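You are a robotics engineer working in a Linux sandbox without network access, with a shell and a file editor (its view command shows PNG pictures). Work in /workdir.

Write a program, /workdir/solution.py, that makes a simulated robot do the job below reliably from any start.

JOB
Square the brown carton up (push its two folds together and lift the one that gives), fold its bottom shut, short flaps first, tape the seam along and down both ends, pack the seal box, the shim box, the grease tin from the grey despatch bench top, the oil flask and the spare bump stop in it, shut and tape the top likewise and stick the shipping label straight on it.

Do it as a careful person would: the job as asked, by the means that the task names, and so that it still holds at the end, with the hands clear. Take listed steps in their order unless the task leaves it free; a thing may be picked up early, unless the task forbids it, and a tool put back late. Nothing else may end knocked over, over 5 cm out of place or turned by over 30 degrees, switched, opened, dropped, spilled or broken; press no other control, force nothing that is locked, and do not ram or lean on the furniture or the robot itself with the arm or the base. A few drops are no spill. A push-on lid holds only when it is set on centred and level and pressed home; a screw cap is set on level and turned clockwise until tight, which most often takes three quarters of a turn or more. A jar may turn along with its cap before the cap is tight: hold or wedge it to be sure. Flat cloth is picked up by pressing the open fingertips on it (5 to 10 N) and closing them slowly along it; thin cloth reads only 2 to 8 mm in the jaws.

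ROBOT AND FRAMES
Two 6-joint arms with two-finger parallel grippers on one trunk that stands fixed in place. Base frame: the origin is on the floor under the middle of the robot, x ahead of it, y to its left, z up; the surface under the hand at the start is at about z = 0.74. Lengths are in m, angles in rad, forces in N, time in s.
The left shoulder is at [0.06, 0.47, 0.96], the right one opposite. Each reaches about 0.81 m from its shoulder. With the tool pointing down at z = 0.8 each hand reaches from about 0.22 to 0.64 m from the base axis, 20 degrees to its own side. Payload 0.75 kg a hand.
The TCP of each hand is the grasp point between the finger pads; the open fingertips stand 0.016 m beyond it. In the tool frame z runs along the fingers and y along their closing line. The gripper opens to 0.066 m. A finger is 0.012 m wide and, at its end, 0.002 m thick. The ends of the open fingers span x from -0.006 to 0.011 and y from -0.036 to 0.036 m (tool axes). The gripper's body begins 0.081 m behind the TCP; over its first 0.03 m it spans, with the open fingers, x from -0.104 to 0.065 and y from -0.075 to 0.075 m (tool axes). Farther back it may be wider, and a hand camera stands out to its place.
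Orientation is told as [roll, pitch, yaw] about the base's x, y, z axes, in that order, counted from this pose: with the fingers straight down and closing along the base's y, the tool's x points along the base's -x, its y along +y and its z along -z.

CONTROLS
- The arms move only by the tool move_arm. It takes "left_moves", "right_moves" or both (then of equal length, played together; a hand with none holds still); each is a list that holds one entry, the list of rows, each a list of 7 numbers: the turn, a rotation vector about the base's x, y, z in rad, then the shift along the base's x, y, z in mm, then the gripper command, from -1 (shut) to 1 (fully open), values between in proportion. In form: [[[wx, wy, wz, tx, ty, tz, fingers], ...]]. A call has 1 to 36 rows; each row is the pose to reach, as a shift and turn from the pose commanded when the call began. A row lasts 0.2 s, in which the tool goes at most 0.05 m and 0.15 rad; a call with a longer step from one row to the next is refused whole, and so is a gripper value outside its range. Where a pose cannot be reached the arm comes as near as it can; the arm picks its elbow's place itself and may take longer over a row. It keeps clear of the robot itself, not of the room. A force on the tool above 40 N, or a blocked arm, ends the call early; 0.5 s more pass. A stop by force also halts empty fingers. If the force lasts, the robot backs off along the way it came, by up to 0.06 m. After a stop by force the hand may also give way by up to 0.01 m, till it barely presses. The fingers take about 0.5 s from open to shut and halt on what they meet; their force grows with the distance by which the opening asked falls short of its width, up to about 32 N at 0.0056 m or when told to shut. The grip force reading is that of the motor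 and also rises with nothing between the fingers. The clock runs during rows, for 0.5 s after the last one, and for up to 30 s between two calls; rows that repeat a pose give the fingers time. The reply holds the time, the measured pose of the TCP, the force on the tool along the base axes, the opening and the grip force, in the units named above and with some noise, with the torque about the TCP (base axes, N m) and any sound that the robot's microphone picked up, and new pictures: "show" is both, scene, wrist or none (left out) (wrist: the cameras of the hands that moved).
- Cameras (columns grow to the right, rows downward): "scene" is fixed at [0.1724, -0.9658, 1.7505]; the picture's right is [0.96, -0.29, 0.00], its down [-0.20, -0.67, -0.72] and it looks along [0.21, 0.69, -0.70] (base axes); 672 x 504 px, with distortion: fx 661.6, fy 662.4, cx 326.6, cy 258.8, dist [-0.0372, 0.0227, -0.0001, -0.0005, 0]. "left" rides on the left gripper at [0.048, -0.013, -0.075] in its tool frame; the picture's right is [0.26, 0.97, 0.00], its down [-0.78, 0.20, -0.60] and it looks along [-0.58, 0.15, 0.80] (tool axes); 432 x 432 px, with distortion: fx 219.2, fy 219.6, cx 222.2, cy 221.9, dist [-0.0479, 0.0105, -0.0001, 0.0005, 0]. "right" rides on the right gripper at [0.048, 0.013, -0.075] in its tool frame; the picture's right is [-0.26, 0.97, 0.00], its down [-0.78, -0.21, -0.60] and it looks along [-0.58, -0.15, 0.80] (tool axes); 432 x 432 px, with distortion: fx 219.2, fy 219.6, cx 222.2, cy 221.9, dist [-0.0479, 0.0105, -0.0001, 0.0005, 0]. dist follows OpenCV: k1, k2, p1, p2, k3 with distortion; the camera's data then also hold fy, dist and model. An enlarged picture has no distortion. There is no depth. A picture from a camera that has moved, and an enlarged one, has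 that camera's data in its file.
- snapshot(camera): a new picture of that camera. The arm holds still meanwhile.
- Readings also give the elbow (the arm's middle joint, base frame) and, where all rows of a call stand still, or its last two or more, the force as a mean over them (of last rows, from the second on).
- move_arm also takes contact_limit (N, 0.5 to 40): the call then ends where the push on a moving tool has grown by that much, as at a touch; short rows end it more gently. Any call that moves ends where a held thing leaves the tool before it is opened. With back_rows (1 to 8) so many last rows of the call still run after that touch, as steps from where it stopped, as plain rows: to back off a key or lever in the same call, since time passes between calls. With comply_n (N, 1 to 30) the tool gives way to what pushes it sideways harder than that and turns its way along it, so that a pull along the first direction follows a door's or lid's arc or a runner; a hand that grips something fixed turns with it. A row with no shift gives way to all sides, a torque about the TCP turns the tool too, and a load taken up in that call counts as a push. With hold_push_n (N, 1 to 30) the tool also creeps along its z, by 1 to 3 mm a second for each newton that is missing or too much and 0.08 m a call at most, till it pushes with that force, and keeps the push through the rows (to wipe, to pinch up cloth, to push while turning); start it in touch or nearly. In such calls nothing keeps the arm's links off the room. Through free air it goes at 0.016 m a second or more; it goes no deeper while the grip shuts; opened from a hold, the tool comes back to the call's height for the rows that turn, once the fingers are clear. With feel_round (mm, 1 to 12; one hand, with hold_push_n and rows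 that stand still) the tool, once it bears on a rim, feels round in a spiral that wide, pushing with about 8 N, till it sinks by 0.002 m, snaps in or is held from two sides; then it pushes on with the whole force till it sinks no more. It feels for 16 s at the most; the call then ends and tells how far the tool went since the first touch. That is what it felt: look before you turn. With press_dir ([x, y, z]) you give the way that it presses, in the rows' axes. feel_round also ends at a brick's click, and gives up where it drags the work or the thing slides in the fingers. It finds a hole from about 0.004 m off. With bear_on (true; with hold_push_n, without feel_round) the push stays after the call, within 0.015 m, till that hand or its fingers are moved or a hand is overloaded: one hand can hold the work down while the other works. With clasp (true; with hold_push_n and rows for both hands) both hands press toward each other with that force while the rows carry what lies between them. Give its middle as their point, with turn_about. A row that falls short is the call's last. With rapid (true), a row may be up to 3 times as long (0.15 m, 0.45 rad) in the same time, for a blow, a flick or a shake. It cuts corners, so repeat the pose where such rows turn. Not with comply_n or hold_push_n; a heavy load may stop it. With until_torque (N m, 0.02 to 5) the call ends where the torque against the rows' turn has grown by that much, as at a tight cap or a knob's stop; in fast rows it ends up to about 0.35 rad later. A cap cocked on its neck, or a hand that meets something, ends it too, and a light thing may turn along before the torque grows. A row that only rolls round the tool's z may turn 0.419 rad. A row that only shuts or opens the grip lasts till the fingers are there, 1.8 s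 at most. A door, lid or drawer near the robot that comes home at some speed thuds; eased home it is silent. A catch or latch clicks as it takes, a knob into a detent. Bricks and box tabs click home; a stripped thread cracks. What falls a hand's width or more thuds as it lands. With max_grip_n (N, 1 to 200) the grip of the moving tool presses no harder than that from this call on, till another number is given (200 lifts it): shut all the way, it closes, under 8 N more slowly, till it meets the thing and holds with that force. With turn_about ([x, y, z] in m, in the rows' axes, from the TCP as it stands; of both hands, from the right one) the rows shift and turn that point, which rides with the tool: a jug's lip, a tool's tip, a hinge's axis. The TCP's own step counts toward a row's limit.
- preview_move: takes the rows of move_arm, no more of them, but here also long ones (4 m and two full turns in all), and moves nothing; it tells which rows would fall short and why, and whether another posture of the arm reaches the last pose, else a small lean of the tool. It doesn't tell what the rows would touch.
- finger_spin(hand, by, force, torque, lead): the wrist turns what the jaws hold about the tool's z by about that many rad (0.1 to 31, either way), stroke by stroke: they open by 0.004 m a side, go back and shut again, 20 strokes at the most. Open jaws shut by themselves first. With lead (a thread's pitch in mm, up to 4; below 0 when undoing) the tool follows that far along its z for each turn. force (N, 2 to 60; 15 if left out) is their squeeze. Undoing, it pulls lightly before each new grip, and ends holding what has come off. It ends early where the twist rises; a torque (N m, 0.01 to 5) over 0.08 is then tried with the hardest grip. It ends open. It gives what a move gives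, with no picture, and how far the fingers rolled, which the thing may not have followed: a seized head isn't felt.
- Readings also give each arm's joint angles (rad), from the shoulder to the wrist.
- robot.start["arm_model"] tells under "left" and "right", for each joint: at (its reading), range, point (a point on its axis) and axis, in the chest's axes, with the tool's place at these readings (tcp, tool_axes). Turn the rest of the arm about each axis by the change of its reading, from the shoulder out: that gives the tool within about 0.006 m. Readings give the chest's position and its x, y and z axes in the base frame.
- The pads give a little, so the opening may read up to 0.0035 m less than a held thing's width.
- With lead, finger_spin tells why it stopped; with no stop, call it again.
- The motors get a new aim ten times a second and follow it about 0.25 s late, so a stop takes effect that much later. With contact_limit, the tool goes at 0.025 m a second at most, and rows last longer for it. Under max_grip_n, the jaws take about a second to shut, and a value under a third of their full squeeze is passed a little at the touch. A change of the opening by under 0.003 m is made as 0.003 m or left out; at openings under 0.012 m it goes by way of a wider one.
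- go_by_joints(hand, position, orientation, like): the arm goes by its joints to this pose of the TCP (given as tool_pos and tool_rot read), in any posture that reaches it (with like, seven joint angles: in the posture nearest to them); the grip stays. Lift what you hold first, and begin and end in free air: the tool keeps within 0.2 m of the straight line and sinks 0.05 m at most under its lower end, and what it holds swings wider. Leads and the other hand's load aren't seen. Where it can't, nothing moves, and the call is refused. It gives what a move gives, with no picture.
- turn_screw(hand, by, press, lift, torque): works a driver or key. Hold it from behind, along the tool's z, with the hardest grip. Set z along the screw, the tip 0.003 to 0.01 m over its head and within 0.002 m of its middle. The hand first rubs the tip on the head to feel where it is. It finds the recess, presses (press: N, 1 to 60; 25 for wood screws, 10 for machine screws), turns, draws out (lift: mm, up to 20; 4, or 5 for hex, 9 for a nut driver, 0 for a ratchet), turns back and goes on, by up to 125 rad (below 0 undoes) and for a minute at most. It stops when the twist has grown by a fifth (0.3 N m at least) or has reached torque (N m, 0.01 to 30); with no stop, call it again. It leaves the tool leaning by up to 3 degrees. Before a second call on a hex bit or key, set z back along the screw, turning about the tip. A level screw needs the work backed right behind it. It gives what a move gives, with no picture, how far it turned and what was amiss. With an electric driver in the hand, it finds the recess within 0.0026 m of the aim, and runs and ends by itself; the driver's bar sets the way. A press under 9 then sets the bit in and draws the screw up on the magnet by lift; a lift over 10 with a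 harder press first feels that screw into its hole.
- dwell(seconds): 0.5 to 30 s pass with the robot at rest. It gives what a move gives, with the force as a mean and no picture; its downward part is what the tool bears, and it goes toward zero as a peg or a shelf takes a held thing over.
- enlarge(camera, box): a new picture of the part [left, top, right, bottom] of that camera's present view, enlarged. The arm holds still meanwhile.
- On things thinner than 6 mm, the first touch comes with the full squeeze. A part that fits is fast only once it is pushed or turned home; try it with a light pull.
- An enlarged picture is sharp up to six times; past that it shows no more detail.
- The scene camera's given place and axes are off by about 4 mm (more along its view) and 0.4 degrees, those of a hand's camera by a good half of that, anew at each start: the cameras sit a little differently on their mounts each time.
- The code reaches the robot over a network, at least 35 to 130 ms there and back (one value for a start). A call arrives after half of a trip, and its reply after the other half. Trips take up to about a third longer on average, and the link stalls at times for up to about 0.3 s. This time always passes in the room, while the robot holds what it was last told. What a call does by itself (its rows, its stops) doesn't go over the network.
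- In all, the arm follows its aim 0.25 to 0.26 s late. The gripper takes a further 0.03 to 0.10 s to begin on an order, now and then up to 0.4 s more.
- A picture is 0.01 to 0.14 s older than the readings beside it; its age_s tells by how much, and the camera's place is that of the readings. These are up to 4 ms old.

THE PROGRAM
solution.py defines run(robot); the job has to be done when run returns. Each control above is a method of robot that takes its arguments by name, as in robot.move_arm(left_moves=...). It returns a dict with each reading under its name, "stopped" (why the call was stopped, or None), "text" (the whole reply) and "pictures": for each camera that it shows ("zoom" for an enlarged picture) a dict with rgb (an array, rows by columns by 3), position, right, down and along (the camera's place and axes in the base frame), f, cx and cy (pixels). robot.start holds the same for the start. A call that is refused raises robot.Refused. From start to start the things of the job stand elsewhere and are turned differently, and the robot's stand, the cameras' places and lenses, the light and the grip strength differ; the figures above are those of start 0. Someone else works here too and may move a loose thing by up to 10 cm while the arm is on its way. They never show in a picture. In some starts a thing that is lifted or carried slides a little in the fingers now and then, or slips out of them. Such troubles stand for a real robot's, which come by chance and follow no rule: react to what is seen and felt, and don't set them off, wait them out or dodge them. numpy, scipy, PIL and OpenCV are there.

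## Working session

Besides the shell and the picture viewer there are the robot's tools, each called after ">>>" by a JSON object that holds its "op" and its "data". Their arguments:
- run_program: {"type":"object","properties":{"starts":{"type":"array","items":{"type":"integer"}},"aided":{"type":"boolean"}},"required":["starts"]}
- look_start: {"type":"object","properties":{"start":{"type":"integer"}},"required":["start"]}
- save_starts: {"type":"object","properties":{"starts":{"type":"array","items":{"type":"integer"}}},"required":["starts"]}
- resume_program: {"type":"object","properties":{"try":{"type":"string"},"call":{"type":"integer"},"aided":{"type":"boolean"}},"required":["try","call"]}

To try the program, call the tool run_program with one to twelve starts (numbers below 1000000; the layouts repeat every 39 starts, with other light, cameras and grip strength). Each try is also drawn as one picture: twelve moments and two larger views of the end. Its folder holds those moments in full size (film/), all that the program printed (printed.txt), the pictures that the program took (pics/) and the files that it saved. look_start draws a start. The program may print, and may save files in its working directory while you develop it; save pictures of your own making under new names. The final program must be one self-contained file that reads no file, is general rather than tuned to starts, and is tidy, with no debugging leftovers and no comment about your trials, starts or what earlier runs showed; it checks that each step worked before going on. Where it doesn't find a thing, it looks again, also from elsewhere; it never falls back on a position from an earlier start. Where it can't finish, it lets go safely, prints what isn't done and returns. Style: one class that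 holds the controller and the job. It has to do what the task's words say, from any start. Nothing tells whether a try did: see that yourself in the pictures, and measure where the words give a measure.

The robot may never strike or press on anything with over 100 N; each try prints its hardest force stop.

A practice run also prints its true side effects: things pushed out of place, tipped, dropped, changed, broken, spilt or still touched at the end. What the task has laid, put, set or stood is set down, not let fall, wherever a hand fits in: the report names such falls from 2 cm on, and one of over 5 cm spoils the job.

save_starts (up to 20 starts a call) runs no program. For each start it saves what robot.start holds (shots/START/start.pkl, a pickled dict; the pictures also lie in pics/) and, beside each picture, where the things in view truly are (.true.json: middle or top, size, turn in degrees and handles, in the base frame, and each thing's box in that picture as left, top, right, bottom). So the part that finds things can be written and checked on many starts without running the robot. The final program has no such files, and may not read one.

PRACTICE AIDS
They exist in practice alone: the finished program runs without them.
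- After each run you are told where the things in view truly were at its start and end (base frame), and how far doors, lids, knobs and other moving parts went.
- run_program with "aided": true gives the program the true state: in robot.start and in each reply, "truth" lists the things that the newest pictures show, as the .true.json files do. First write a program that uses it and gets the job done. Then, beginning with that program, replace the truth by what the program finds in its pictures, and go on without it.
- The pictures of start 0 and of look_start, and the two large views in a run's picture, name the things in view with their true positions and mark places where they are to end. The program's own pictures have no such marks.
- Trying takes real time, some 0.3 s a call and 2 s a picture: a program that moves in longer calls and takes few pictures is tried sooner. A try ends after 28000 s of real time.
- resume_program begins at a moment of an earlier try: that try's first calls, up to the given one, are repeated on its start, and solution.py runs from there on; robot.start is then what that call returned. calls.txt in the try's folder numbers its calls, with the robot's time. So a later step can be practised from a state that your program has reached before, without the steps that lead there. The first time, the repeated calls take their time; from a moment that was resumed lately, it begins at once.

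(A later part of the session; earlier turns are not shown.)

```bash
cd /workdir; cat src/c_motion.py
```

```text
class Packer:
    """Moves the two arms, looks through the cameras and does the job."""

    def __init__(self, robot):
        self.robot = robot
        self.state = dict(robot.start)
        self.errors = {camera: np.zeros(18) for camera in CAMERAS}
        self.way = {hand: np.zeros(6) for hand in SIDE}
        self.grip = {hand: 1.0 for hand in SIDE}
        self.goal = {hand: self.tool(hand) for hand in SIDE}
        self.aim, self.command, self.places, self.held = {}, {}, {}, {}
        self.upset = self.barred = False
        self.blocks = {"bench": (pose([0.7, 0, 0.37]), [0.48, 2, 0.37]), "stand": (pose([-0.2, 0, 0.415]), [0.383, 0.61, 0.415]),
                       "board": board(pose([0.53, -0.15, TABLE]), 0.45), "unseen": (pose([0.45, -0.2, TABLE]), [0.3, 0.7, 0.085])}
        self.blocks.update({hand + " shoulder": (pose(shoulder(hand) - 0.04 * Z), [0.055, 0.055, 0.09]) for hand in SIDE})
        self.rest_free(SIDE)
        self.mount = {hand: inverse(self.reading(hand)) @ camera_pose(robot.start["pictures"][hand]) for hand in SIDE}
        self.grey = {camera: np.float32([140, 145, 155]) for camera in CAMERAS}

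    # ------------------------------------------------------------ readings

    def call(self, name, **arguments):
        reply = getattr(self.robot, name)(**arguments)
        self.state.update(reply)
        return reply

    def reading(self, hand):
        turn = Rotation.from_euler("xyz", self.state[hand + "_tool_rot"]).as_matrix()
        return pose(self.state[hand + "_tool_pos"], turn @ TOOL_DOWN)

    def joints(self, hand):
        return joints_for(hand, self.reading(hand))[0]

    def tool(self, hand):
        """Where the tool truly is."""
        return true_pose(hand, self.errors[hand], self.joints(hand))

    def posture(self, hand, frame, near=np.zeros(6)):
        """Joint readings at which the tool is truly at frame, and their margin."""
        errors = self.errors[hand]
        joints, margin = joints_for(hand, inverse(arm_foot(hand, errors)) @ frame, near)
        return joints - errors[:6], margin

    def solve(self, hand, frame, near):
        joints, margin = self.posture(hand, frame, near)
        if margin < -0.1:
            raise Trouble(f"the {hand} arm cannot reach {frame[:3, 3].round(2)}")
        return joints

    # ------------------------------------------------------------ moving

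    def rest_free(self, hands):
        """These hands touch nothing, so their readings tell where their commands lie."""
        for hand in hands:
            self.aim[hand] = self.joints(hand)
            self.command[hand] = forward(hand, self.aim[hand] + lag(hand, self.aim[hand], self.way[hand]))

    def play(self, rows, grip, **options):
        """Sends the arms through rows of joint angles."""
        self.grip.update(grip or {})
        for first in range(0, len(next(iter(rows.values()))), 36):
            moves = {}
            for hand in rows:
                start, steps = self.command[hand], []
                for joints in rows[hand][first:first + 36]:
                    self.way[hand] = np.clip(self.way[hand] + (joints - self.aim[hand]) / 0.002, -1, 1)
                    step = difference(self.command[hand], forward(hand, joints + lag(hand, joints, self.way[hand])))
                    step /= max(1, np.linalg.norm(step[:3]) / 0.049, np.linalg.norm(step[3:]) / 0.148)
                    self.aim[hand], self.command[hand] = joints, nudged(self.command[hand], step)
                    step = difference(start, self.command[hand])
                    steps.append(np.r_[step[3:], 1000 * step[:3], self.grip[hand]].tolist())
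                moves[hand + "_moves"] = [steps]
            reply = self.call("move_arm", **moves, **options)
            if reply["stopped"]:
                for hand in SIDE:
                    self.aim[hand], self.command[hand] = self.joints(hand), self.reading(hand)
                    self.goal[hand] = self.tool(hand)
                raise Trouble(f"a move was stopped ({reply['stopped']})")
            self.rest_free([hand for hand in rows if f"{hand} hand out of reach" in reply["text"]])

    def move(self, speed=0.15, spin=0.6, grip=None, rest=1, free=(), options=None, **paths):
        """Takes each named hand along straight lines through its pose or poses, both in step.

        The hands in free touch nothing at the end.
        """
        paths = {hand: list(np.reshape(path, (-1, 4, 4))) for hand, path in paths.items()}
        legs = max([1] + [len(path) for path in paths.values()])
        for hand in grip or {}:
            paths.setdefault(hand, [self.goal[hand]] * legs)
        times, routes, rows = np.full(legs, 1e-3), {}, {}
        for hand, path in paths.items():
            routes[hand] = [true_pose(hand, self.errors[hand], self.aim[hand])] + path
            steps = np.array([difference(a, b) for a, b in zip(routes[hand], path)])
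            times = np.max([times, np.linalg.norm(steps[:, :3], axis=1) / speed,
                            np.linalg.norm(steps[:, 3:], axis=1) / spin], axis=0)
        clock = np.linspace(0, times.sum(), int(times.sum() / 0.2) + 2)[1:]
        marks = np.r_[np.interp(clock, np.r_[0, np.cumsum(times)], np.arange(legs + 1)), [legs] * rest]
        for hand, route in routes.items():
            joints, rows[hand] = self.aim[hand], []
            for mark in marks:
                leg = min(int(mark), legs - 1)
                joints = self.solve(hand, blend(route[leg], route[leg + 1], mark - leg), joints)
                rows[hand].append(joints)
        self.goal.update({hand: path[-1] for hand, path in paths.items()})
        self.play(rows, grip, **(options or {}))
        self.rest_free(free)

    def swing(self, grip=None, **targets):
        """Takes each named hand through free air by its joints to its pose."""
        ends, count = {}, 1
        self.goal.update(targets)
        for hand, frame in targets.items():
            start, end = self.aim[hand], self.solve(hand, frame, np.zeros(6))
            way = [forward(hand, joints) for joints in np.linspace(start, end, 11)]
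            steps = np.array([difference(a, b) for a, b in zip(way, way[1:])])
            count = max(count, 10 * np.linalg.norm(steps[:, :3], axis=1).max() / 0.045,
                        10 * np.linalg.norm(steps[:, 3:], axis=1).max() / 0.14, np.abs(end - start).max() / 0.2)
            ends[hand] = start, end
        rows = {hand: [*np.linspace(start, end, int(count) + 2)[1:], end] for hand, (start, end) in ends.items()}
        self.play(rows, grip)
        self.rest_free(targets)

    def balls(self, hand, joints):
        """Middles and radii of balls that cover an arm and what it holds."""
        load = []
        if hand in self.held:
            name, frame = self.held[hand]
            load = [[*apply(frame, ball[:3]), ball[3]] for ball in thing_balls(name)]
        middles, radii = arm_balls(hand, joints + self.errors[hand][:6], 0.033 * (self.grip[hand] + 1), load)
        return apply(arm_foot(hand, self.errors[hand]), middles), radii

    def clearance(self, hand, joints, other):
        """The gap between an arm and anything known on the bench or the other arm, at these joint angles of both."""
        middles, radii = self.balls(hand, joints)
        others, sizes = self.balls(OTHER[hand], other)
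        gaps = np.linalg.norm(middles[:, None] - others, axis=2).T - sizes[:, None] - 0.02
        return (np.vstack([gaps] + [block_gap(block, middles) for block in self.blocks.values()]) - radii).min()

    def travel(self, grip=None, margin=0.025, **targets):
        """Takes each named hand straight up, over whatever lies between, and straight down to its pose."""
        starts, ends = {}, {}
        ways = {hand: np.linspace(self.aim[hand], self.solve(hand, targets[hand], np.zeros(6)) if hand in targets else self.aim[hand], 15)
                for hand in SIDE}
        for hand, target in targets.items():
            best = None
            for up, down in sorted(np.ndindex(6, 6), key=sum):
                start = leaned(hand, shifted(self.goal[hand], 0.05 * up * Z)) if up else self.goal[hand]
                end = leaned(hand, shifted(target, 0.05 * down * Z)) if down else target
                if min(room(hand, [self.goal[hand], start]) if up else 0, room(hand, [end, target])) < -0.05:
                    continue
                way = np.linspace(self.solve(hand, start, self.aim[hand]), self.solve(hand, end, np.zeros(6)), 15)
                gaps = np.array([self.clearance(hand, *both) for both in zip(way, ways[OTHER[hand]])])
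                short = (np.minimum(margin, np.minimum(gaps[0] + RAMP, gaps[-1] + RAMP[::-1])) - gaps).max()
                if best is None or short < best[0]:
                    best = short, start, end, way
                if short <= 0:
                    break
            if best is None or best[0] > margin:
                raise Trouble(f"the {hand} hand has no free way to {target[:3, 3].round(2)}")
            _, starts[hand], ends[hand], ways[hand] = best
        if any(starts[hand] is not self.goal[hand] for hand in targets):
            self.move(free=targets, speed=0.2, rest=0, **starts)
        self.swing(grip, **ends)
        if any(ends[hand] is not targets[hand] for hand in targets):
            self.move(free=targets, **targets)

    def offset(self, hand):
        """Where the tool is, counted from its goal."""
        return (self.tool(hand) - self.goal[hand])[:3, 3]

    def settle(self, *hands):
        """Brings hands that touch nothing exactly to their goals."""
        for _ in range(2):
            off = [hand for hand in hands if np.linalg.norm(self.offset(hand)) > 0.002]
            if off:
                self.move(free=off, **{hand: self.goal[hand] for hand in off})

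    def back_off(self, hand, distance):
        return leaned(hand, self.goal[hand] @ pose(-distance * Z))

    def raised(self, hand, height):
        return leaned(hand, shifted(self.goal[hand], height * Z))

    def span(self):
        """The distance between the two hands' fingertips."""
        return np.linalg.norm(apply(self.tool("left"), FINGERTIP) - apply(self.tool("right"), FINGERTIP))

    def opening(self, hand):
        return self.state[hand + "_opening"]
```

```bash
cd /workdir; cat src/a_geom.py
```

```text
from contextlib import suppress
from itertools import islice, product

import cv2
import numpy as np
from scipy.ndimage import map_coordinates
from scipy.spatial.transform import Rotation

X, Y, Z = np.eye(3)
DEG = np.pi / 180
CUBE = np.array(list(np.ndindex(2, 2, 2))) * 2.0 - 1
TABLE = 0.74
SIDE = {"left": 1, "right": -1}
CAMERAS = ("left", "right", "scene")
OTHER = {"left": "right", "right": "left"}
RAMP = 0.006 * np.arange(15)
JOINT_LOW = np.array([-3.05, -1.815, 0.035, -3.05, 0.2, -3.05])
JOINT_HIGH = np.array([3.05, 1.22, 3.106, 3.05, 2.199, 3.05])
STIFFNESS = np.array([50, 250, 260, 75, 250, 8.6])
TOOL_DOWN = np.diag([-1.0, 1.0, -1.0])
FINGERTIP = np.array([0.0025, 0.0, 0.016])
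FINGER_EDGES = np.array([[0.0104, 0.0412, 0.004], [0.0086, 0.0332, 0.016], [-0.0017, 0.0332, 0.016], [-0.0038, 0.0332, 0.004]])
FINGER_HULL = np.array([[x, y, z] for z, xs, ys in ((0.018, (-0.004, 0.011), (-0.002, 0.005)), (-0.042, (-0.027, 0.027), (-0.002, 0.03)),
                                                    (-0.068, (-0.027, 0.027), (0, 0.03))) for x in xs for y in ys])
FINGER_BALLS = [(0.001, 0.011, 0.005), (0.004, -0.004, 0.01), (0.007, -0.024, 0.016), (0.011, -0.048, 0.022)]

# Carton: inner length and width, card thickness, and for the long and the short sides the
# crease's distance from the walls' middle and the flap's length.
LENGTH, WIDTH, CARD = 0.24, 0.17, 0.0035
CREASE, FLAP, SLOT = (0.051, 0.047), (0.085, 0.086), 0.004
ON_FLAPS, ON_END = CREASE[0] + FLAP[0], CREASE[0] + CARD
OPEN, SHUT = np.zeros(4), np.full(4, np.pi / 2)
LABEL_Y = 0.038

# Each item's place in the carton, clear of the short flaps' sweep, and the hand's lean (degrees) that lets it in.
SLOTS = {"seal box": ((-0.005, -0.04, 0), 16), "shim box": ((0.08, -0.04, 0), 36), "grease tin": ((-0.005, -0.04, 0.03), 24),
         "oil flask": ((0, 0.04, 0), 10), "spare bump stop": ((0, 0.04, 0.028), 20)}

# The tape gun in its own frame (x along the handle, z along the roll's axle): its roller, and balls that cover it.
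ROLLER, GUN_LEAN = np.array([0.1415, -0.05, 0.029]), 53
AT_END, AT_TOP = LENGTH / 2 + CARD + 0.012, ON_END + 0.012
GUN_BALLS = np.array([[0.036, 0.01, 0.029, 0.056], [*ROLLER, 0.028], [0.1, -0.03, 0.029, 0.03], [-0.14, -0.0165, 0.029, 0.02]])

# Ranges of hue and saturation, and the least brightness against the bench.
COLOURS = {"card": ((24, 42), (0.2, 0.52), 0.15), "tape": ((20, 35.5), (0.53, 0.84), 0.3),
           "orange": ((13, 35), (0.47, 2), 0.3), "red": ((-14, 11), (0.22, 2), 0.4), "green": ((120, 165), (0.17, 2), 0.25),
           "blue": ((208, 236), (0.2, 2), 0.6), "grey": ((-99, 399), (-1, 0.14), 0.66)}

# Patterns of things seen from above. A part is a colour map, a weight, a shape and the holes in that shape;
# a shape is a disc (x, y, radius) or a rectangle (x, y, half length, half width).
BLANK = [("card", 1, (0, 0, 0.205, 0.136)), ("card", -0.7, (0, 0, 0.245, 0.176), (0, 0, 0.205, 0.136))]
BOARD = [("light", 4, (0.006, 0, 0.006, 0.21)), ("light", -3, (-0.006, 0, 0.006, 0.21)), ("grey", 2, (-0.006, 0, 0.006, 0.21)),
         ("light", 1, (0.04, 0, 0.04, 0.21))]


def striped_box(colour, length, width):
    box, stripe = (0, 0, length, width), (0, 0.74 * width, length, 0.26 * width)
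    white, around = (0, -0.26 * width, length, 0.74 * width), (0, -0.26 * width - 0.004, length + 0.006, 0.74 * width + 0.002)
    return [(colour, 1, stripe), (colour, -1, (0, 0.74 * width, length + 0.008, 0.26 * width + 0.008), stripe),
            ("light", 0.7, white), ("light", -0.7, around, box), (colour, -1, around)]


# Things on the bench: half length, half width, height and pattern.
THINGS = {
    "seal box": (0.0375, 0.025, 0.032, striped_box("blue", 0.0375, 0.025)),
    "shim box": (0.0275, 0.02, 0.022, striped_box("red", 0.0275, 0.02)),
    "grease tin": (0.0255, 0.0255, 0.026, [("green", 1.4, (0, 0, 0.0255), (0, 0, 0.019)), ("green", -0.6, (0, 0, 0.011)),
                                           ("green", -0.7, (0, 0, 0.031), (0, 0, 0.0255))]),
    "oil flask": (0.047, 0.022, 0.03, [("blue", 1, (-0.011, 0, 0.036, 0.022), (-0.011, 0, 0.029, 0.015)),
                                       ("blue", -0.5, (-0.011, 0, 0.028, 0.014)), ("dark", 0.3, (0.04, 0, 0.006, 0.009)),
                                       ("blue", -0.5, (-0.011, 0, 0.042, 0.028), (-0.011, 0, 0.036, 0.022))]),
    "spare bump stop": (0.022, 0.022, 0.04, [("orange", 1, (0, 0, 0.019), (0, 0, 0.007)), ("orange", -0.6, (0, 0, 0.03), (0, 0, 0.022)),
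                                             ("light", -0.1, (0, 0, 0.006)), ("light", 0.1, (0, 0, 0.018), (0, 0, 0.007)),
                                             ("dark", 0.3, (0, 0, 0.006)), ("dark", -0.3, (0, 0, 0.018), (0, 0, 0.007))]),
    "label": (0.057, 0.038, 0.075, [("light", 1.3, (0, 0, 0.057, 0.038), (0, 0, 0.05, 0.031)),
                                    ("light", -1.3, (0, 0, 0.064, 0.045), (0, 0, 0.057, 0.038)),
                                    ("dark", 0.4, (0.025, 0, 0.056, 0.058), (0, 0, 0.06, 0.04))]),
    "tape gun": (0.1535, 0.0625, 0.05, [("red", 0.5, (0.036, 0.01, 0.037)), ("red", -0.4, (0.036, 0.01, 0.05), (0.036, 0.01, 0.038)),
                                        ("red", 0.7, (-0.089, -0.0165, 0.064, 0.0105)),
                                        ("red", -0.7, (-0.093, -0.0165, 0.068, 0.018), (-0.089, -0.0165, 0.064, 0.0105))]),
}


class Trouble(Exception):
    """A step of the job cannot be finished."""


# ---------------------------------------------------------------- geometry


def rot(vector):
    return cv2.Rodrigues(np.asarray(vector, float))[0]


def rotvec(matrix):
    return Rotation.from_matrix(matrix[:3, :3]).as_rotvec()


def unit(vector):
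    return np.asarray(vector, float) / np.linalg.norm(vector)


def wrap(angle, period=2 * np.pi):
    return (angle + period / 2) % period - period / 2


def heading(angle):
    return np.array([np.cos(angle), np.sin(angle), 0.0])


def bearing(vector):
    return np.arctan2(vector[1], vector[0])


def pose(position=(0, 0, 0), axes=np.eye(3)):
    result = np.eye(4)
    result[:3, :3], result[:3, 3] = axes, position
    return result


def inverse(frame):
    return pose(-frame[:3, :3].T @ frame[:3, 3], frame[:3, :3].T)


def apply(frame, points):
    return np.asarray(points, float) @ frame[:3, :3].T + frame[:3, 3]


def shifted(frame, step):
    return pose(step) @ frame


def turned(frame, vector, about):
    return pose(about - rot(vector) @ about, rot(vector)) @ frame


def nudged(frame, change):
    """The frame shifted by change[:3] and turned in its place by change[3:]."""
    return pose(frame[:3, 3] + change[:3], rot(change[3:]) @ frame[:3, :3])


def difference(start, end):
    return np.r_[end[:3, 3] - start[:3, 3], rotvec(end[:3, :3] @ start[:3, :3].T)]


def blend(start, end, share):
    return nudged(start, difference(start, end) * share)


def axes(z, x):
    """Axes with z as given and x as near as can be to the given one."""
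    z = unit(z)
    x = unit(x - z * np.dot(x, z))
    return np.c_[x, np.cross(z, x), z]


def tip_pose(point, z, x):
    """Tool pose with the middle between the fingertips at point."""
    return pose(point, axes(z, x)) @ pose(-FINGERTIP)


def slope(towards, angle):
    """Direction that runs along towards and dips by angle."""
    return np.cos(angle) * unit(towards) - np.sin(angle) * Z


# ---------------------------------------------------------------- arms


def shoulder(hand):
    return np.array([0.06, 0.47 * SIDE[hand], 0.96])


def chain(hand, joints):
    """Tool pose, elbow and wrist for the six joint angles."""
    turn = -SIDE[hand] * Z
    upper = rot(turn * joints[0]) @ rot(Y * joints[1])
    fore = upper @ rot(Y * joints[2])
    tool = fore @ rot(turn * joints[3]) @ rot(Y * joints[4]) @ rot(turn * joints[5])
    elbow = shoulder(hand) + upper @ [0.06, 0, 0.3]
    wrist = elbow + 0.3 * fore[:, 2]
    return pose(wrist + 0.2 * tool[:, 2], tool), elbow, wrist


def forward(hand, joints):
    return chain(hand, joints)[0]


def lag(hand, joints, way):
    """How far the soft joints trail their command, by weight and by friction, when turning that way."""

    def height(angles):
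        tool, elbow, wrist = chain(hand, angles)
        return 0.3 * elbow[2] + 0.3 * wrist[2] + 0.4 * tool[2, 3]

    weight = np.array([height(joints + step) - height(joints) for step in 1e-4 * np.eye(6)]) / 1e-4
    friction = np.abs(weight) * [0, 0.029, 0.022, 0.02, 0, 0] + [0.0022, 0.0028, 0.003, 0.002, 0.004, 0.002]
    return weight * [0, 0.052, 0.037, 0.1, 0.04, 0] + way * friction


def joints_for(hand, frame, near=np.zeros(6)):
    """Joint angles for a tool pose that follow on from near, and their margin (below 0: out of reach).

    The wrist is always bent the same way, so that it never has to pass through straight.
    """
    sign = -SIDE[hand]
    wrist = frame[:3, 3] - 0.2 * frame[:3, 2] - shoulder(hand)
    upper, crook, reach = np.hypot(0.06, 0.3), np.arctan2(0.06, 0.3), np.linalg.norm(wrist)
    bend = np.arccos(np.clip((reach**2 - upper**2 - 0.09) / (0.6 * upper), -1, 1))
    lean = np.arctan2(np.hypot(*wrist[:2]), wrist[2]) - np.arctan2(0.3 * np.sin(bend), upper + 0.3 * np.cos(bend))
    rest = (rot(Z * bearing(wrist)) @ rot(Y * (lean + bend))).T @ frame[:3, :3]
    joints = np.array([sign * bearing(wrist), lean - crook, bend + crook, sign * bearing(rest[:, 2]),
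                       np.arccos(np.clip(rest[2, 2], -1, 1)), sign * bearing(rest[2] * [-1, 1, 0])])
    joints[[3, 5]] = near[[3, 5]] + wrap(joints[[3, 5]] - near[[3, 5]])
    return joints, min((joints - JOINT_LOW).min(), (JOINT_HIGH - joints).min(), 10 * (0.603 - reach))


def pressed(hand, frame, force, point=FINGERTIP):
    """The pose to aim at so that the soft arm, held up at frame, pushes with this force at a point of the tool."""
    joints = joints_for(hand, frame)[0]
    levers = [apply(forward(hand, joints + step), point) - apply(frame, point) for step in 1e-4 * np.eye(6)]
    return forward(hand, joints + np.array(levers) @ force / 1e-4 / STIFFNESS)


def leaned(hand, frame):
    """The pose, leaned about its TCP towards the shoulder as far as the arm's length asks."""
    for _ in range(45):
        if np.linalg.norm(apply(frame, -0.2 * Z) - shoulder(hand)) <= 0.585 and joints_for(hand, frame)[0][1] < 1.17:
            break
        frame = nudged(frame, np.r_[0, 0, 0, 2 * DEG * unit(np.cross(shoulder(hand) - frame[:3, 3], frame[:3, 2]))])
    return frame


def room(hand, frames):
    """The arm's least margin on a way through these poses."""
    joints, least = joints_for(hand, frames[0])
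    for start, end in zip(frames, frames[1:]):
        for share in (0.25, 0.5, 0.75, 1):
            joints, margin = joints_for(hand, blend(start, end, share), joints)
            least = min(least, margin)
    return least


def arm_balls(hand, joints, opening=0.066, load=()):
    """Middles and radii of balls that cover the fingers, what they hold, the hand and the forearm."""
    tool, elbow, wrist = chain(hand, joints)
    balls = [*load, [0.052, 0, -0.08, 0.022], [-0.095, 0, -0.113, 0.028], [-0.055, 0, -0.113, 0.028],
             [-0.012, 0, -0.115, 0.034], [0, 0, -0.17, 0.034], [0, 0, -0.21, 0.042]]
    for y in (-1, 1):
        balls += [[0.0025, y * (opening / 2 + out), z, radius] for out, z, radius in FINGER_BALLS]
        balls += [[0, y * 0.062, -0.082, 0.02], [0, y * 0.025, -0.082, 0.02]]
    balls = np.array(balls)
    return np.r_[apply(tool, balls[:, :3]), np.linspace(wrist, elbow, 7)[1:]], np.r_[balls[:, 3], [0.045] * 6]


def block_gap(block, points):
    """Distances of points from a block (its frame and half sizes), below 0 inside it."""
    beyond = np.abs(apply(inverse(block[0]), points)) - block[1]
    return np.linalg.norm(np.maximum(beyond, 0), axis=-1) + np.minimum(beyond.max(axis=-1), 0)


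def board(foot, half_width):
    """The block behind the face of the leaflet's board, which leans back from its foot."""
    return foot @ pose(axes=rot(Y * 36 * DEG)) @ pose([0.15, 0, 0.165]), [0.15, half_width, 0.165]


# ---------------------------------------------------------------- carton


def carton_panels(frame, corner=np.pi / 2, flaps=np.zeros(8)):
    """Middles, axes and half sizes of the four walls, the four upper and the four lower flaps.

    The frame lies in the middle of the walls, x along the long ones and z along the creases between
    them. Each group runs -y, +x, +y, -x. Corner is the angle between the walls, 0 when flat.
    """
    across = np.array([np.cos(corner), np.sin(corner), 0.0])
    middles, turns, halves = np.zeros((12, 3)), np.zeros((12, 3, 3)), np.zeros((12, 3))
    for i in range(4):
        sign, short = (1 if i < 2 else -1), i % 2
        along, size = (sign * across, WIDTH) if short else (sign * X, LENGTH)
        foot = sign * X * LENGTH / 2 if short else -sign * across * WIDTH / 2
        out = np.array([along[1], -along[0], 0.0])
        middles[i], turns[i], halves[i] = foot + out * CARD / 2, [along, Z, out], [size / 2, CREASE[short], CARD / 2]
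        for k, up in ((4 + i, Z), (8 + i, -Z)):
            cos, sin = np.cos(flaps[k - 4]), np.sin(flaps[k - 4])
            run, face = cos * up - sin * out, cos * out + sin * up
            middles[k] = foot + up * CREASE[short] + run * FLAP[short] / 2 + face * CARD / 2
            turns[k], halves[k] = [along, run, face], [size / 2 - SLOT, FLAP[short] / 2, CARD / 2]
    return apply(frame, middles), turns @ frame[:3, :3].T, halves


def lying(fold, corner):
    """The carton's frame when it lies on a long wall whose left fold is at this frame on the bench."""
    return fold @ pose([(LENGTH + WIDTH * np.cos(corner)) / 2, 0, CARD + WIDTH / 2 * np.sin(corner)], np.c_[X, Z, -Y])


def standing(x, y, turn, height):
    return pose([x, y, TABLE + height], rot(Z * turn))


def corners(boxes):
    middles, turns, halves = boxes
    return middles[:, None] + (CUBE * halves[:, None]) @ turns


def grounded(frame, corner, flaps):
    """The carton's frame, raised or lowered until the carton rests on the bench."""
    return shifted(frame, (TABLE - corners(carton_panels(frame, corner, flaps))[..., 2].min()) * Z)


def carton_block(frame, corner, flaps):
    points = corners(carton_panels(np.eye(4), corner, flaps)).reshape(-1, 3)
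    return frame @ pose((points.max(axis=0) + points.min(axis=0)) / 2), np.ptp(points, axis=0) / 2


def carton_points(frame, corner=np.pi / 2, flaps=np.zeros(8)):
    """Points spread over all the carton's panels."""
    middles, turns, halves = carton_panels(frame, corner, flaps)
    spots = np.array([[x, y, 0] for x in np.linspace(-1, 1, 7) for y in (-1, 0, 1)])
    return (middles[:, None] + (spots * halves[:, None]) @ turns).reshape(-1, 3)


def thing_block(name, place):
    """The block that a thing takes up, mirrored into the bench; the label's block is that of its feeder."""
    length, width, height, _ = THINGS[name]
    if name == "label":
        return place @ pose(0.0135 * X), np.array([0.072, 0.062, height])
    return place, np.array([length, width, height])


def tape_boxes(gun):
    """Middles, axes and half sizes of boxes that make up the gun's roll and the tape that runs to its roller."""
    frames = [gun @ pose([0.036, 0.01, 0.029], rot(Z * angle)) for angle in np.arange(6) * np.pi / 6]
    frames = np.array(frames + [gun @ pose([0.106, -0.011, 0.029], rot(-Z * 62 * DEG)), gun @ pose(ROLLER)])
    halves = [[0.0516, 0.0138, 0.024]] * 6 + [[0.052, 0.001, 0.024], [0.011, 0.011, 0.024]]
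    return frames[:, :3, 3], frames[:, :3, :3].transpose(0, 2, 1), np.array(halves)


def thing_balls(name):
    """Balls that cover a thing, in its own frame."""
    length, width, height, _ = THINGS[name]
    return GUN_BALLS if name == "tape gun" else [[x * (length - width), 0, height / 2, 1.3 * width] for x in (-1, 1)]


def slid(frame, change):
    """The frame shifted over the bench by change[:2] and turned about the upright by change[2]."""
    return nudged(frame, np.r_[change[:2], 0, 0, 0, change[2]])
```

```bash
cd /workdir; cat dev/lab.py dev/j.py | head -220; cat log.sh sum.sh cfg.sh
```

```text
"""dev wrapper round src/*: logging, truth, checkpoints"""
from scipy.optimize import least_squares
import glob,pickle,os,sys,json,time
for _f in sorted(glob.glob('/workdir/src/*.py')):
    if os.path.basename(_f)[0] in 'ab': exec(compile(open(_f).read(),_f,'exec'))
_fs=[f for f in sorted(glob.glob('/workdir/src/*.py')) if os.path.basename(f)[0] not in 'abz']
_t=''.join(open(f).read() for f in _fs); open('/workdir/tmp/_cls.py','w').write(_t); exec(compile(_t,'/workdir/tmp/_cls.py','exec'))
np.set_printoptions(precision=3,suppress=True,linewidth=200)
WALLS=('front','right','back','left')
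NOSAVE=('robot','out','views','raw')
class Lab(Packer):
    def __init__(s,robot,resume=None):
        s.robot=robot; s.out=open('log.txt','w'); s.views=[]
        if resume:
            s.__dict__.update(pickle.load(open(glob.glob(f'/workdir/runs/{resume[0]}*/ck_{resume[1]}.pkl')[0],'rb'))); s.state.update(robot.start); s.postures=[getattr(s,"carton",None)]; return
        super().__init__(robot); s.n=0; s.truth={}; s.true_flaps=np.zeros(8); s.take(robot.start)
    def dry(s): return 'Fake' in str(s.robot)
    def p(s,*a): print(f'[{s.n} {s.state.get("time_s"):.0f}]',*a,file=s.out,flush=True)
    def take(s,r):
        s.fresh={t['name'].replace('brown carton ','').replace('brown ',''):t for t in r.get('truth',[]) or []}; s.truth.update(s.fresh)
    def call(s,name,**k):
        r=super().call(name,**k); s.n+=1; s.take(r); s.raw=r
        ex=[l[:160] for l in r['text'].split('\n') if not l.startswith(('time_s','left_','right_','chest','left joints','right joints','taken','stops so')) and name!='enlarge']
        if ex: s.p('text',ex)
        return r
    def picture(s,camera,box=None):
        v=super().picture(camera,box); v['n']=s.n
        s.views.append(dict(n=s.n,camera=camera,box=box,picture=next(iter(s.raw['pictures'].values())),state={k:a for k,a in s.state.items() if k not in('pictures','text','truth')},truth=s.fresh,tag=getattr(s,'tag',''))); return v
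    def st(s,*a,hands=SIDE):
        s.p(*a,*[f"{h[0].upper()} {s.tool(h)[:3,3]} e{((s.tool(h)-s.goal[h])[:3,3]*1e3).round(0)} F{np.round(s.state[h+'_force']).astype(int)} o{s.state[h+'_opening']:.4f}" for h in hands])
    def true_carton(s):
        """frame with z to the bottom flaps, corner angle, flaps (bottom, top)"""
        T=s.truth; th=[T[w]['now'] if w!='back wall' else 180-T[w]['now'] for w in('left wall','right wall','back wall') if w in T]; th=np.mean(th)*DEG if th else np.pi/2
        names=['carton','right wall','back wall','left wall']+[f'{w} {e} flap' for e in('bottom','top') for w in WALLS]
        for k,n in enumerate(names[4:]):
            if n in T: s.true_flaps[k]=T[n]['now']*DEG
        M=carton_panels(np.eye(4),th,s.true_flaps)[0]; K=[k for k,n in enumerate(names) if n in T]
        if len(K)<3: return None,th,s.true_flaps
        A=M[K]; B=np.array([T[names[k]]['centre'] for k in K]); R=Rotation.align_vectors(B-B.mean(0),A-A.mean(0))[0].as_matrix()
        return pose(B.mean(0)-R@A.mean(0),R),th,s.true_flaps.copy()
    def tell(s,tag='',cams=('scene',)):
        if cams: s.truth={}
        for c in cams: s.picture(c)
        C,th,f=s.true_carton(); T=s.truth; fl=' '.join(e[0]+'['+' '.join(f"{T[f'{w} {e} flap']['now']:.0f}" if f'{w} {e} flap' in T else '?' for w in WALLS)+']' for e in('bottom','top'))
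        s.p(tag,*(() if C is None else ('TRUE',C[:3,3],f'{bearing(C[:3,0])/DEG:.1f}','z',C[:3,2].round(2))),f'th{th/DEG:.0f}',fl); return C,th,f
    def ck(s,name,*a):
        s.call('dwell',seconds=0.5); d={k:v for k,v in s.__dict__.items() if k not in NOSAVE}; d['state']={k:v for k,v in s.state.items() if k!='pictures'}
        pickle.dump(d,open(f'ck_{name}.pkl','wb')); s.p('CK',name,s.n,*a)
    def save(s): pickle.dump(dict(views=s.views,**{k:v for k,v in s.__dict__.items() if k in('errors','grey','mount','fold','carton','blocks','places')}),open('views.pkl','wb'))
class Replay(Lab):
    """offline access to the pictures of a run"""
    def __init__(s,run):
        s.dir=glob.glob(f'/workdir/runs/{run}')[0]; d=pickle.load(open(s.dir+'/views.pkl','rb')); s.saved=d.pop('views'); s.__dict__.update(d); s.n=0; s.out=sys.stdout; s.truth={}; s.true_flaps=np.zeros(8)
        for v in s.saved: s.truth.update(v['truth'])
    def call(s,name,**k): return dict(pictures={'x':s.cur['picture']})
    def get(s,v):
        s.cur=v; s.state=v['state']; w=Packer.picture(s,v['camera']); w.update(n=v['n'],raw=v,tag=v['tag'],level=s.grey[v['camera']]); return w
def rgb_of(view):
    p=view['raw']['picture']; L=view['lens']
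    return cv2.undistort(p['rgb'],L+np.diag([0,p['fy']-p['f'],0]),np.array(p['dist'],float),None,L) if 'dist' in p else p['rgb'].copy()
def sheet(ims,cols,path='/workdir/tmp/m1.png',scale=1.):
    ims=[cv2.resize(i,None,fx=scale,fy=scale,interpolation=cv2.INTER_AREA) for i in ims]
    h=max(i.shape[0] for i in ims); w=max(i.shape[1] for i in ims); M=np.zeros((h*-(-len(ims)//cols),w*cols,3),np.uint8)
    for k,i in enumerate(ims): M[k//cols*h:k//cols*h+i.shape[0],k%cols*w:k%cols*w+i.shape[1]]=i if i.ndim==3 else i[...,None]
    cv2.imwrite(path,M[...,::-1])
def overlay(s,view,boxes):
    im=rgb_of(view); im[view['known']<.5]=im[view['known']<.5]//2+np.uint8([0,0,70])
    if boxes is not None:
        w,sp,px,n=outline(view,s.eye(view),boxes); o=warm_edges(view,px,n,2.)
        for u,k in zip(px,o): cv2.circle(im,np.round(u).astype(int).tolist(),1,(0,255,0) if np.isfinite(k) else (255,0,255),-1)
    return im
from lab import *
import traceback,functools
CFG=json.load(open('/workdir/dev/cfg.json'))
TN={'label':'shipping label','tape gun':'red tape gun'}
def where(e): return [f'{x.name}' for x in traceback.extract_tb(e.__traceback__) if '_cls' in x.filename][-5:]
class J(Lab):
    verbose=False
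    def call(s,name,**k):
        r=Packer.call(s,name,**k); s.n+=1; s.take(r); s.raw=r
        ex=[l[:200] for l in r['text'].split('\n') if not l.startswith(('time_s','left_','right_','chest','left joints','right joints','taken','stops so')) and name!='enlarge']
        if ex: s.p('text',*ex)
        if name=='move_arm':
            F={h:np.linalg.norm(r[h+'_force']) for h in SIDE}
            who=[x.name for x in traceback.extract_stack() if '_cls' in x.filename and x.name not in('move','play','swing','roll','call')][-1]
            if (s.verbose and who!='travel') or max(F.values())>30: s.st(' ',who,f'{s.span():.4f}')
            if who in CFG.get('film',[]): s.film()
            if who in CFG.get('wrist',[]): s.tag=who; s.picture('left'); s.tag=''
        return r
    def move(s,**k):
        who=[x.name for x in traceback.extract_stack() if '_cls' in x.filename and x.name not in('roll',)][-1]
        P={h:np.reshape(k[h],(-1,4,4)) for h in SIDE if h in k}; n=max([1]+[len(p) for p in P.values()]); st=CFG.get('split',{}).get(who)
        if not st or n==1: return super().move(**k)
        for i in range(0,n,st): super().move(**{**k,**{h:p[i:i+st] for h,p in P.items()},'free':k.get('free',()) if i+st>=n else ()})
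    def film(s):
        P=s.carton[:3,3]; r=CFG.get('r',.24); keep=dict(s.state); s.truth={}
        if not hasattr(s,'sc'): s.sc={k:v for k,v in s.robot.snapshot(camera='scene')['pictures']['scene'].items() if k not in('rgb','truth')}; s.n+=1
        q=apply(inverse(camera_pose(s.sc)),P); u=q[:2]/q[2]*s.sc['f']+[s.sc['cx'],s.sc['cy']]; w=r/q[2]*s.sc['f']; u=np.clip(u,w,[672-w,504-w])
        s.call('enlarge',camera='scene',box=[int(a) for a in np.r_[u-w,u+w]]); C,th,f=s.tell('   film',())
        if C is not None: s.p('      tips',*[(apply(inverse(C)@s.tool(h),FINGERTIP)*1e3).round(0) for h in SIDE])
    def locate(s,*a,**k):
        before=s.carton; s.truth={k:v for k,v in s.truth.items() if not any(w in k for w in('wall','flap','carton'))}; s.tag='locate'
        try: share=super().locate(*a,**k)
        finally:
            C,th,f=s.true_carton(); s.tag=''
            if C is not None:
                if C[:3,2]@s.carton[:3,2]<0: C=C@pose(axes=rot(X*np.pi)); f=f[[6,5,4,7,2,1,0,3]]; th=np.pi-th
                d=difference(C,s.carton)*[1e3,1e3,1e3,57.3,57.3,57.3]; m=difference(before,s.carton)*[1e3,1e3,1e3,57.3,57.3,57.3]
                s.p('locate',s.carton[:2,3],f'{bearing(s.carton[:,0])/DEG:.0f} err',d.round(0)[[0,1,2,5]],'moved',m.round(0)[[0,1,5]],f'th {s.corner/DEG:.0f}/{th/DEG:.0f}',(s.flaps[:4]/DEG).round(0).astype(int),(f/DEG).round(0).astype(int))
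        s.p(f'  share {share:.2f}'); return share
    def find_near(s,name,views,*a):
        P=super().find_near(name,views,*a); t=s.truth.get(TN.get(name,name))
        if P is None: s.p('find',name,'NONE',t and t['centre'])
        elif t: s.p('find',name,P[:2,3],f'{bearing(P[:,0])/DEG:.0f} err',((P[:2,3]-t['centre'][:2])*1e3).round(0),f"{wrap(bearing(P[:,0])/DEG-t['yaw']-90*(name=='label'),180):.0f}" if 'tin' not in name and 'bump' not in name else '',f"tilt {t['tilt']}" if t['tilt'] else '')
        return P
    upset=barred=False
    def note_trouble(s,e):
        s.p('RECOVER',e,where(e)); s.st(); s.upset=True
        s.count=getattr(s,'count',0)+1
        if CFG.get('fatal') and s.count>=CFG['fatal']: raise KeyboardInterrupt
    def plan(s):
        t=time.time(); super().plan(); f=lambda P:f'({P[0,3]:.2f},{P[1,3]:.2f},{bearing(P[:,0])/DEG:.0f})'
        s.p('plan',f(s.fold_place),f(s.work_place),f(s.pack_place),f'edges {s.near_edge:.2f} {s.left_edge:.2f} t {time.time()-t:.1f}',[n for n in SLOTS if not s.ready(n,s.places[n])])
    def set_down(s,hand,place):
        s.p('set_down',hand,s.held[hand][0],place[:2,3]); return super().set_down(hand,place)
    def gun_true(s,guess):
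        t=s.truth['red tape gun']; hb=np.array([.1535,.0625,.029])
        def res(x):
            G=nudged(guess,x); R=G[:3,:3]
            return np.r_[(apply(G,[0,0,.029])-t['centre'])*1e3,(apply(G,[-.094,-.0165,.029])-t['handles'][0])*1e3,np.degrees(np.arccos(np.clip(R[2,2],-1,1)))-t['tilt'],
              np.degrees(wrap(np.arctan2(R[1,0],R[0,0])-DEG*t['yaw']))*np.hypot(R[0,0],R[1,0]),(2*np.abs(R[2])@hb-np.diff(t['foot_top_z'])[0])*500,x[3:]]
        return nudged(guess,least_squares(res,np.zeros(6)).x)
    def gun_note(s,tag):
        if 'red tape gun' in s.fresh:
            G=s.gun_true(s.tool('right')@s.held['right'][1]); g=inverse(G)@s.tool('right')
            s.p(tag,'gun in hand',(difference(gun_grasp(52,-.043,.022),g)*[1e3,1e3,1e3,57.3,57.3,57.3]).round(1)); return inverse(g)
    def sight_gun(s):
        s.tag='gun'
        try: share=super().sight_gun()
        finally: s.tag=''
        g=inverse(s.held['right'][1]); T=s.tool('right')@s.held['right'][1]; e=''
        if 'red tape gun' in s.truth: G=s.gun_true(T); e=((apply(T,ROLLER)-apply(G,ROLLER))@s.carton[:3,:3]*1e3).round(0),(rotvec(T@inverse(G))@s.carton[:3,:3]/DEG).round(0)
        s.p(f'sight {share:.2f}',(difference(gun_grasp(40),g)*[1e3,1e3,1e3,57.3,57.3,57.3]).round(1),'err',e)
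    def roll(s,*st,**k):
        r=super().roll(*st,**k)
        if CFG.get('rolls'): s.p('  roll',np.round(st[-1],3),'->',(r*1e3).round(0),f"o{s.opening('right'):.4f}")
        if CFG.get('rolls',0)>1: s.true_roller()
        return r
    def true_roller(s):
        s.truth={}; s.picture('scene'); C,_,_=s.true_carton()
        if C[2,2]<0: C=C@pose(axes=rot(X*np.pi))
        if C[:3,0]@s.carton[:3,0]<0: C=C@pose(axes=rot(Z*np.pi))
        G=inverse(C)@s.gun_true(s.tool('right')@s.held['right'][1])
        s.p('      true roller',(apply(G,ROLLER)*1e3).round(0),'dip',round(np.degrees(np.arctan2(-G[2,0],G[0,0]))),'axle',(G[:3,2]).round(2))
    def tape_shares(s):
        s.tag='tape'; r=super().tape_shares(); s.tag=''; s.p('tape',r); return r
    def label_turn(s):
        s.tag='label'; r=super().label_turn(); s.tag=''; t=s.truth.get('shipping label'); s.p('label',r,t and (t['centre'],t['yaw'],t['tilt'])); return r
if CFG.get('patch'): exec(compile(open(f"/workdir/dev/{CFG['patch']}.py").read(),'patch_cls','exec'))
def run(robot):
    res=CFG.get('resume'); s=J(robot,resume=res); go=not res; s.verbose=False
    try:
        for name,step,*a in s.steps():
            if go:
                s.verbose=name in CFG.get('verbose',[]); t=time.time(); s.attempt(step,*a); s.ck(name,f'real {time.time()-t:.0f}')
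                if name==CFG.get('stop'): break
            go=go or name==res[1]
        s.withdraw(*SIDE); s.p('END')
    except Trouble as e: s.p('TROUBLE',e,where(e)); s.st()
    except KeyboardInterrupt: pass
    except Exception: s.p(traceback.format_exc()[-1500:])
    s.save()
#!/bin/bash
# log.sh run [tail] [exclude-pattern]
for d in /workdir/runs/$1*; do echo "== $(basename $d)"; cut -c1-210 $d/log.txt | grep -vE "${3:-share|real}" | tail -${2:-40}; done
#!/bin/bash
# sum.sh run : one block per start
for d in $(ls -d /workdir/runs/$1_* | sort -V); do echo -n "== $(basename $d) "; grep -hE "CK|RECOVER|TROUBLE|END|Error|tape \[|label [-0-9N]|plan" $d/log.txt | sed "s/'attempt', //; s/'//g" | cut -c1-${2:-150} | awk '/CK/{printf "%s:%s ",$4,$5; c=1; next}{if(c)print ""; c=0; print}'; echo; done | grep -v '^$'
#!/bin/bash
echo "$1" > /workdir/dev/cfg.json; /workdir/mk.sh j
```

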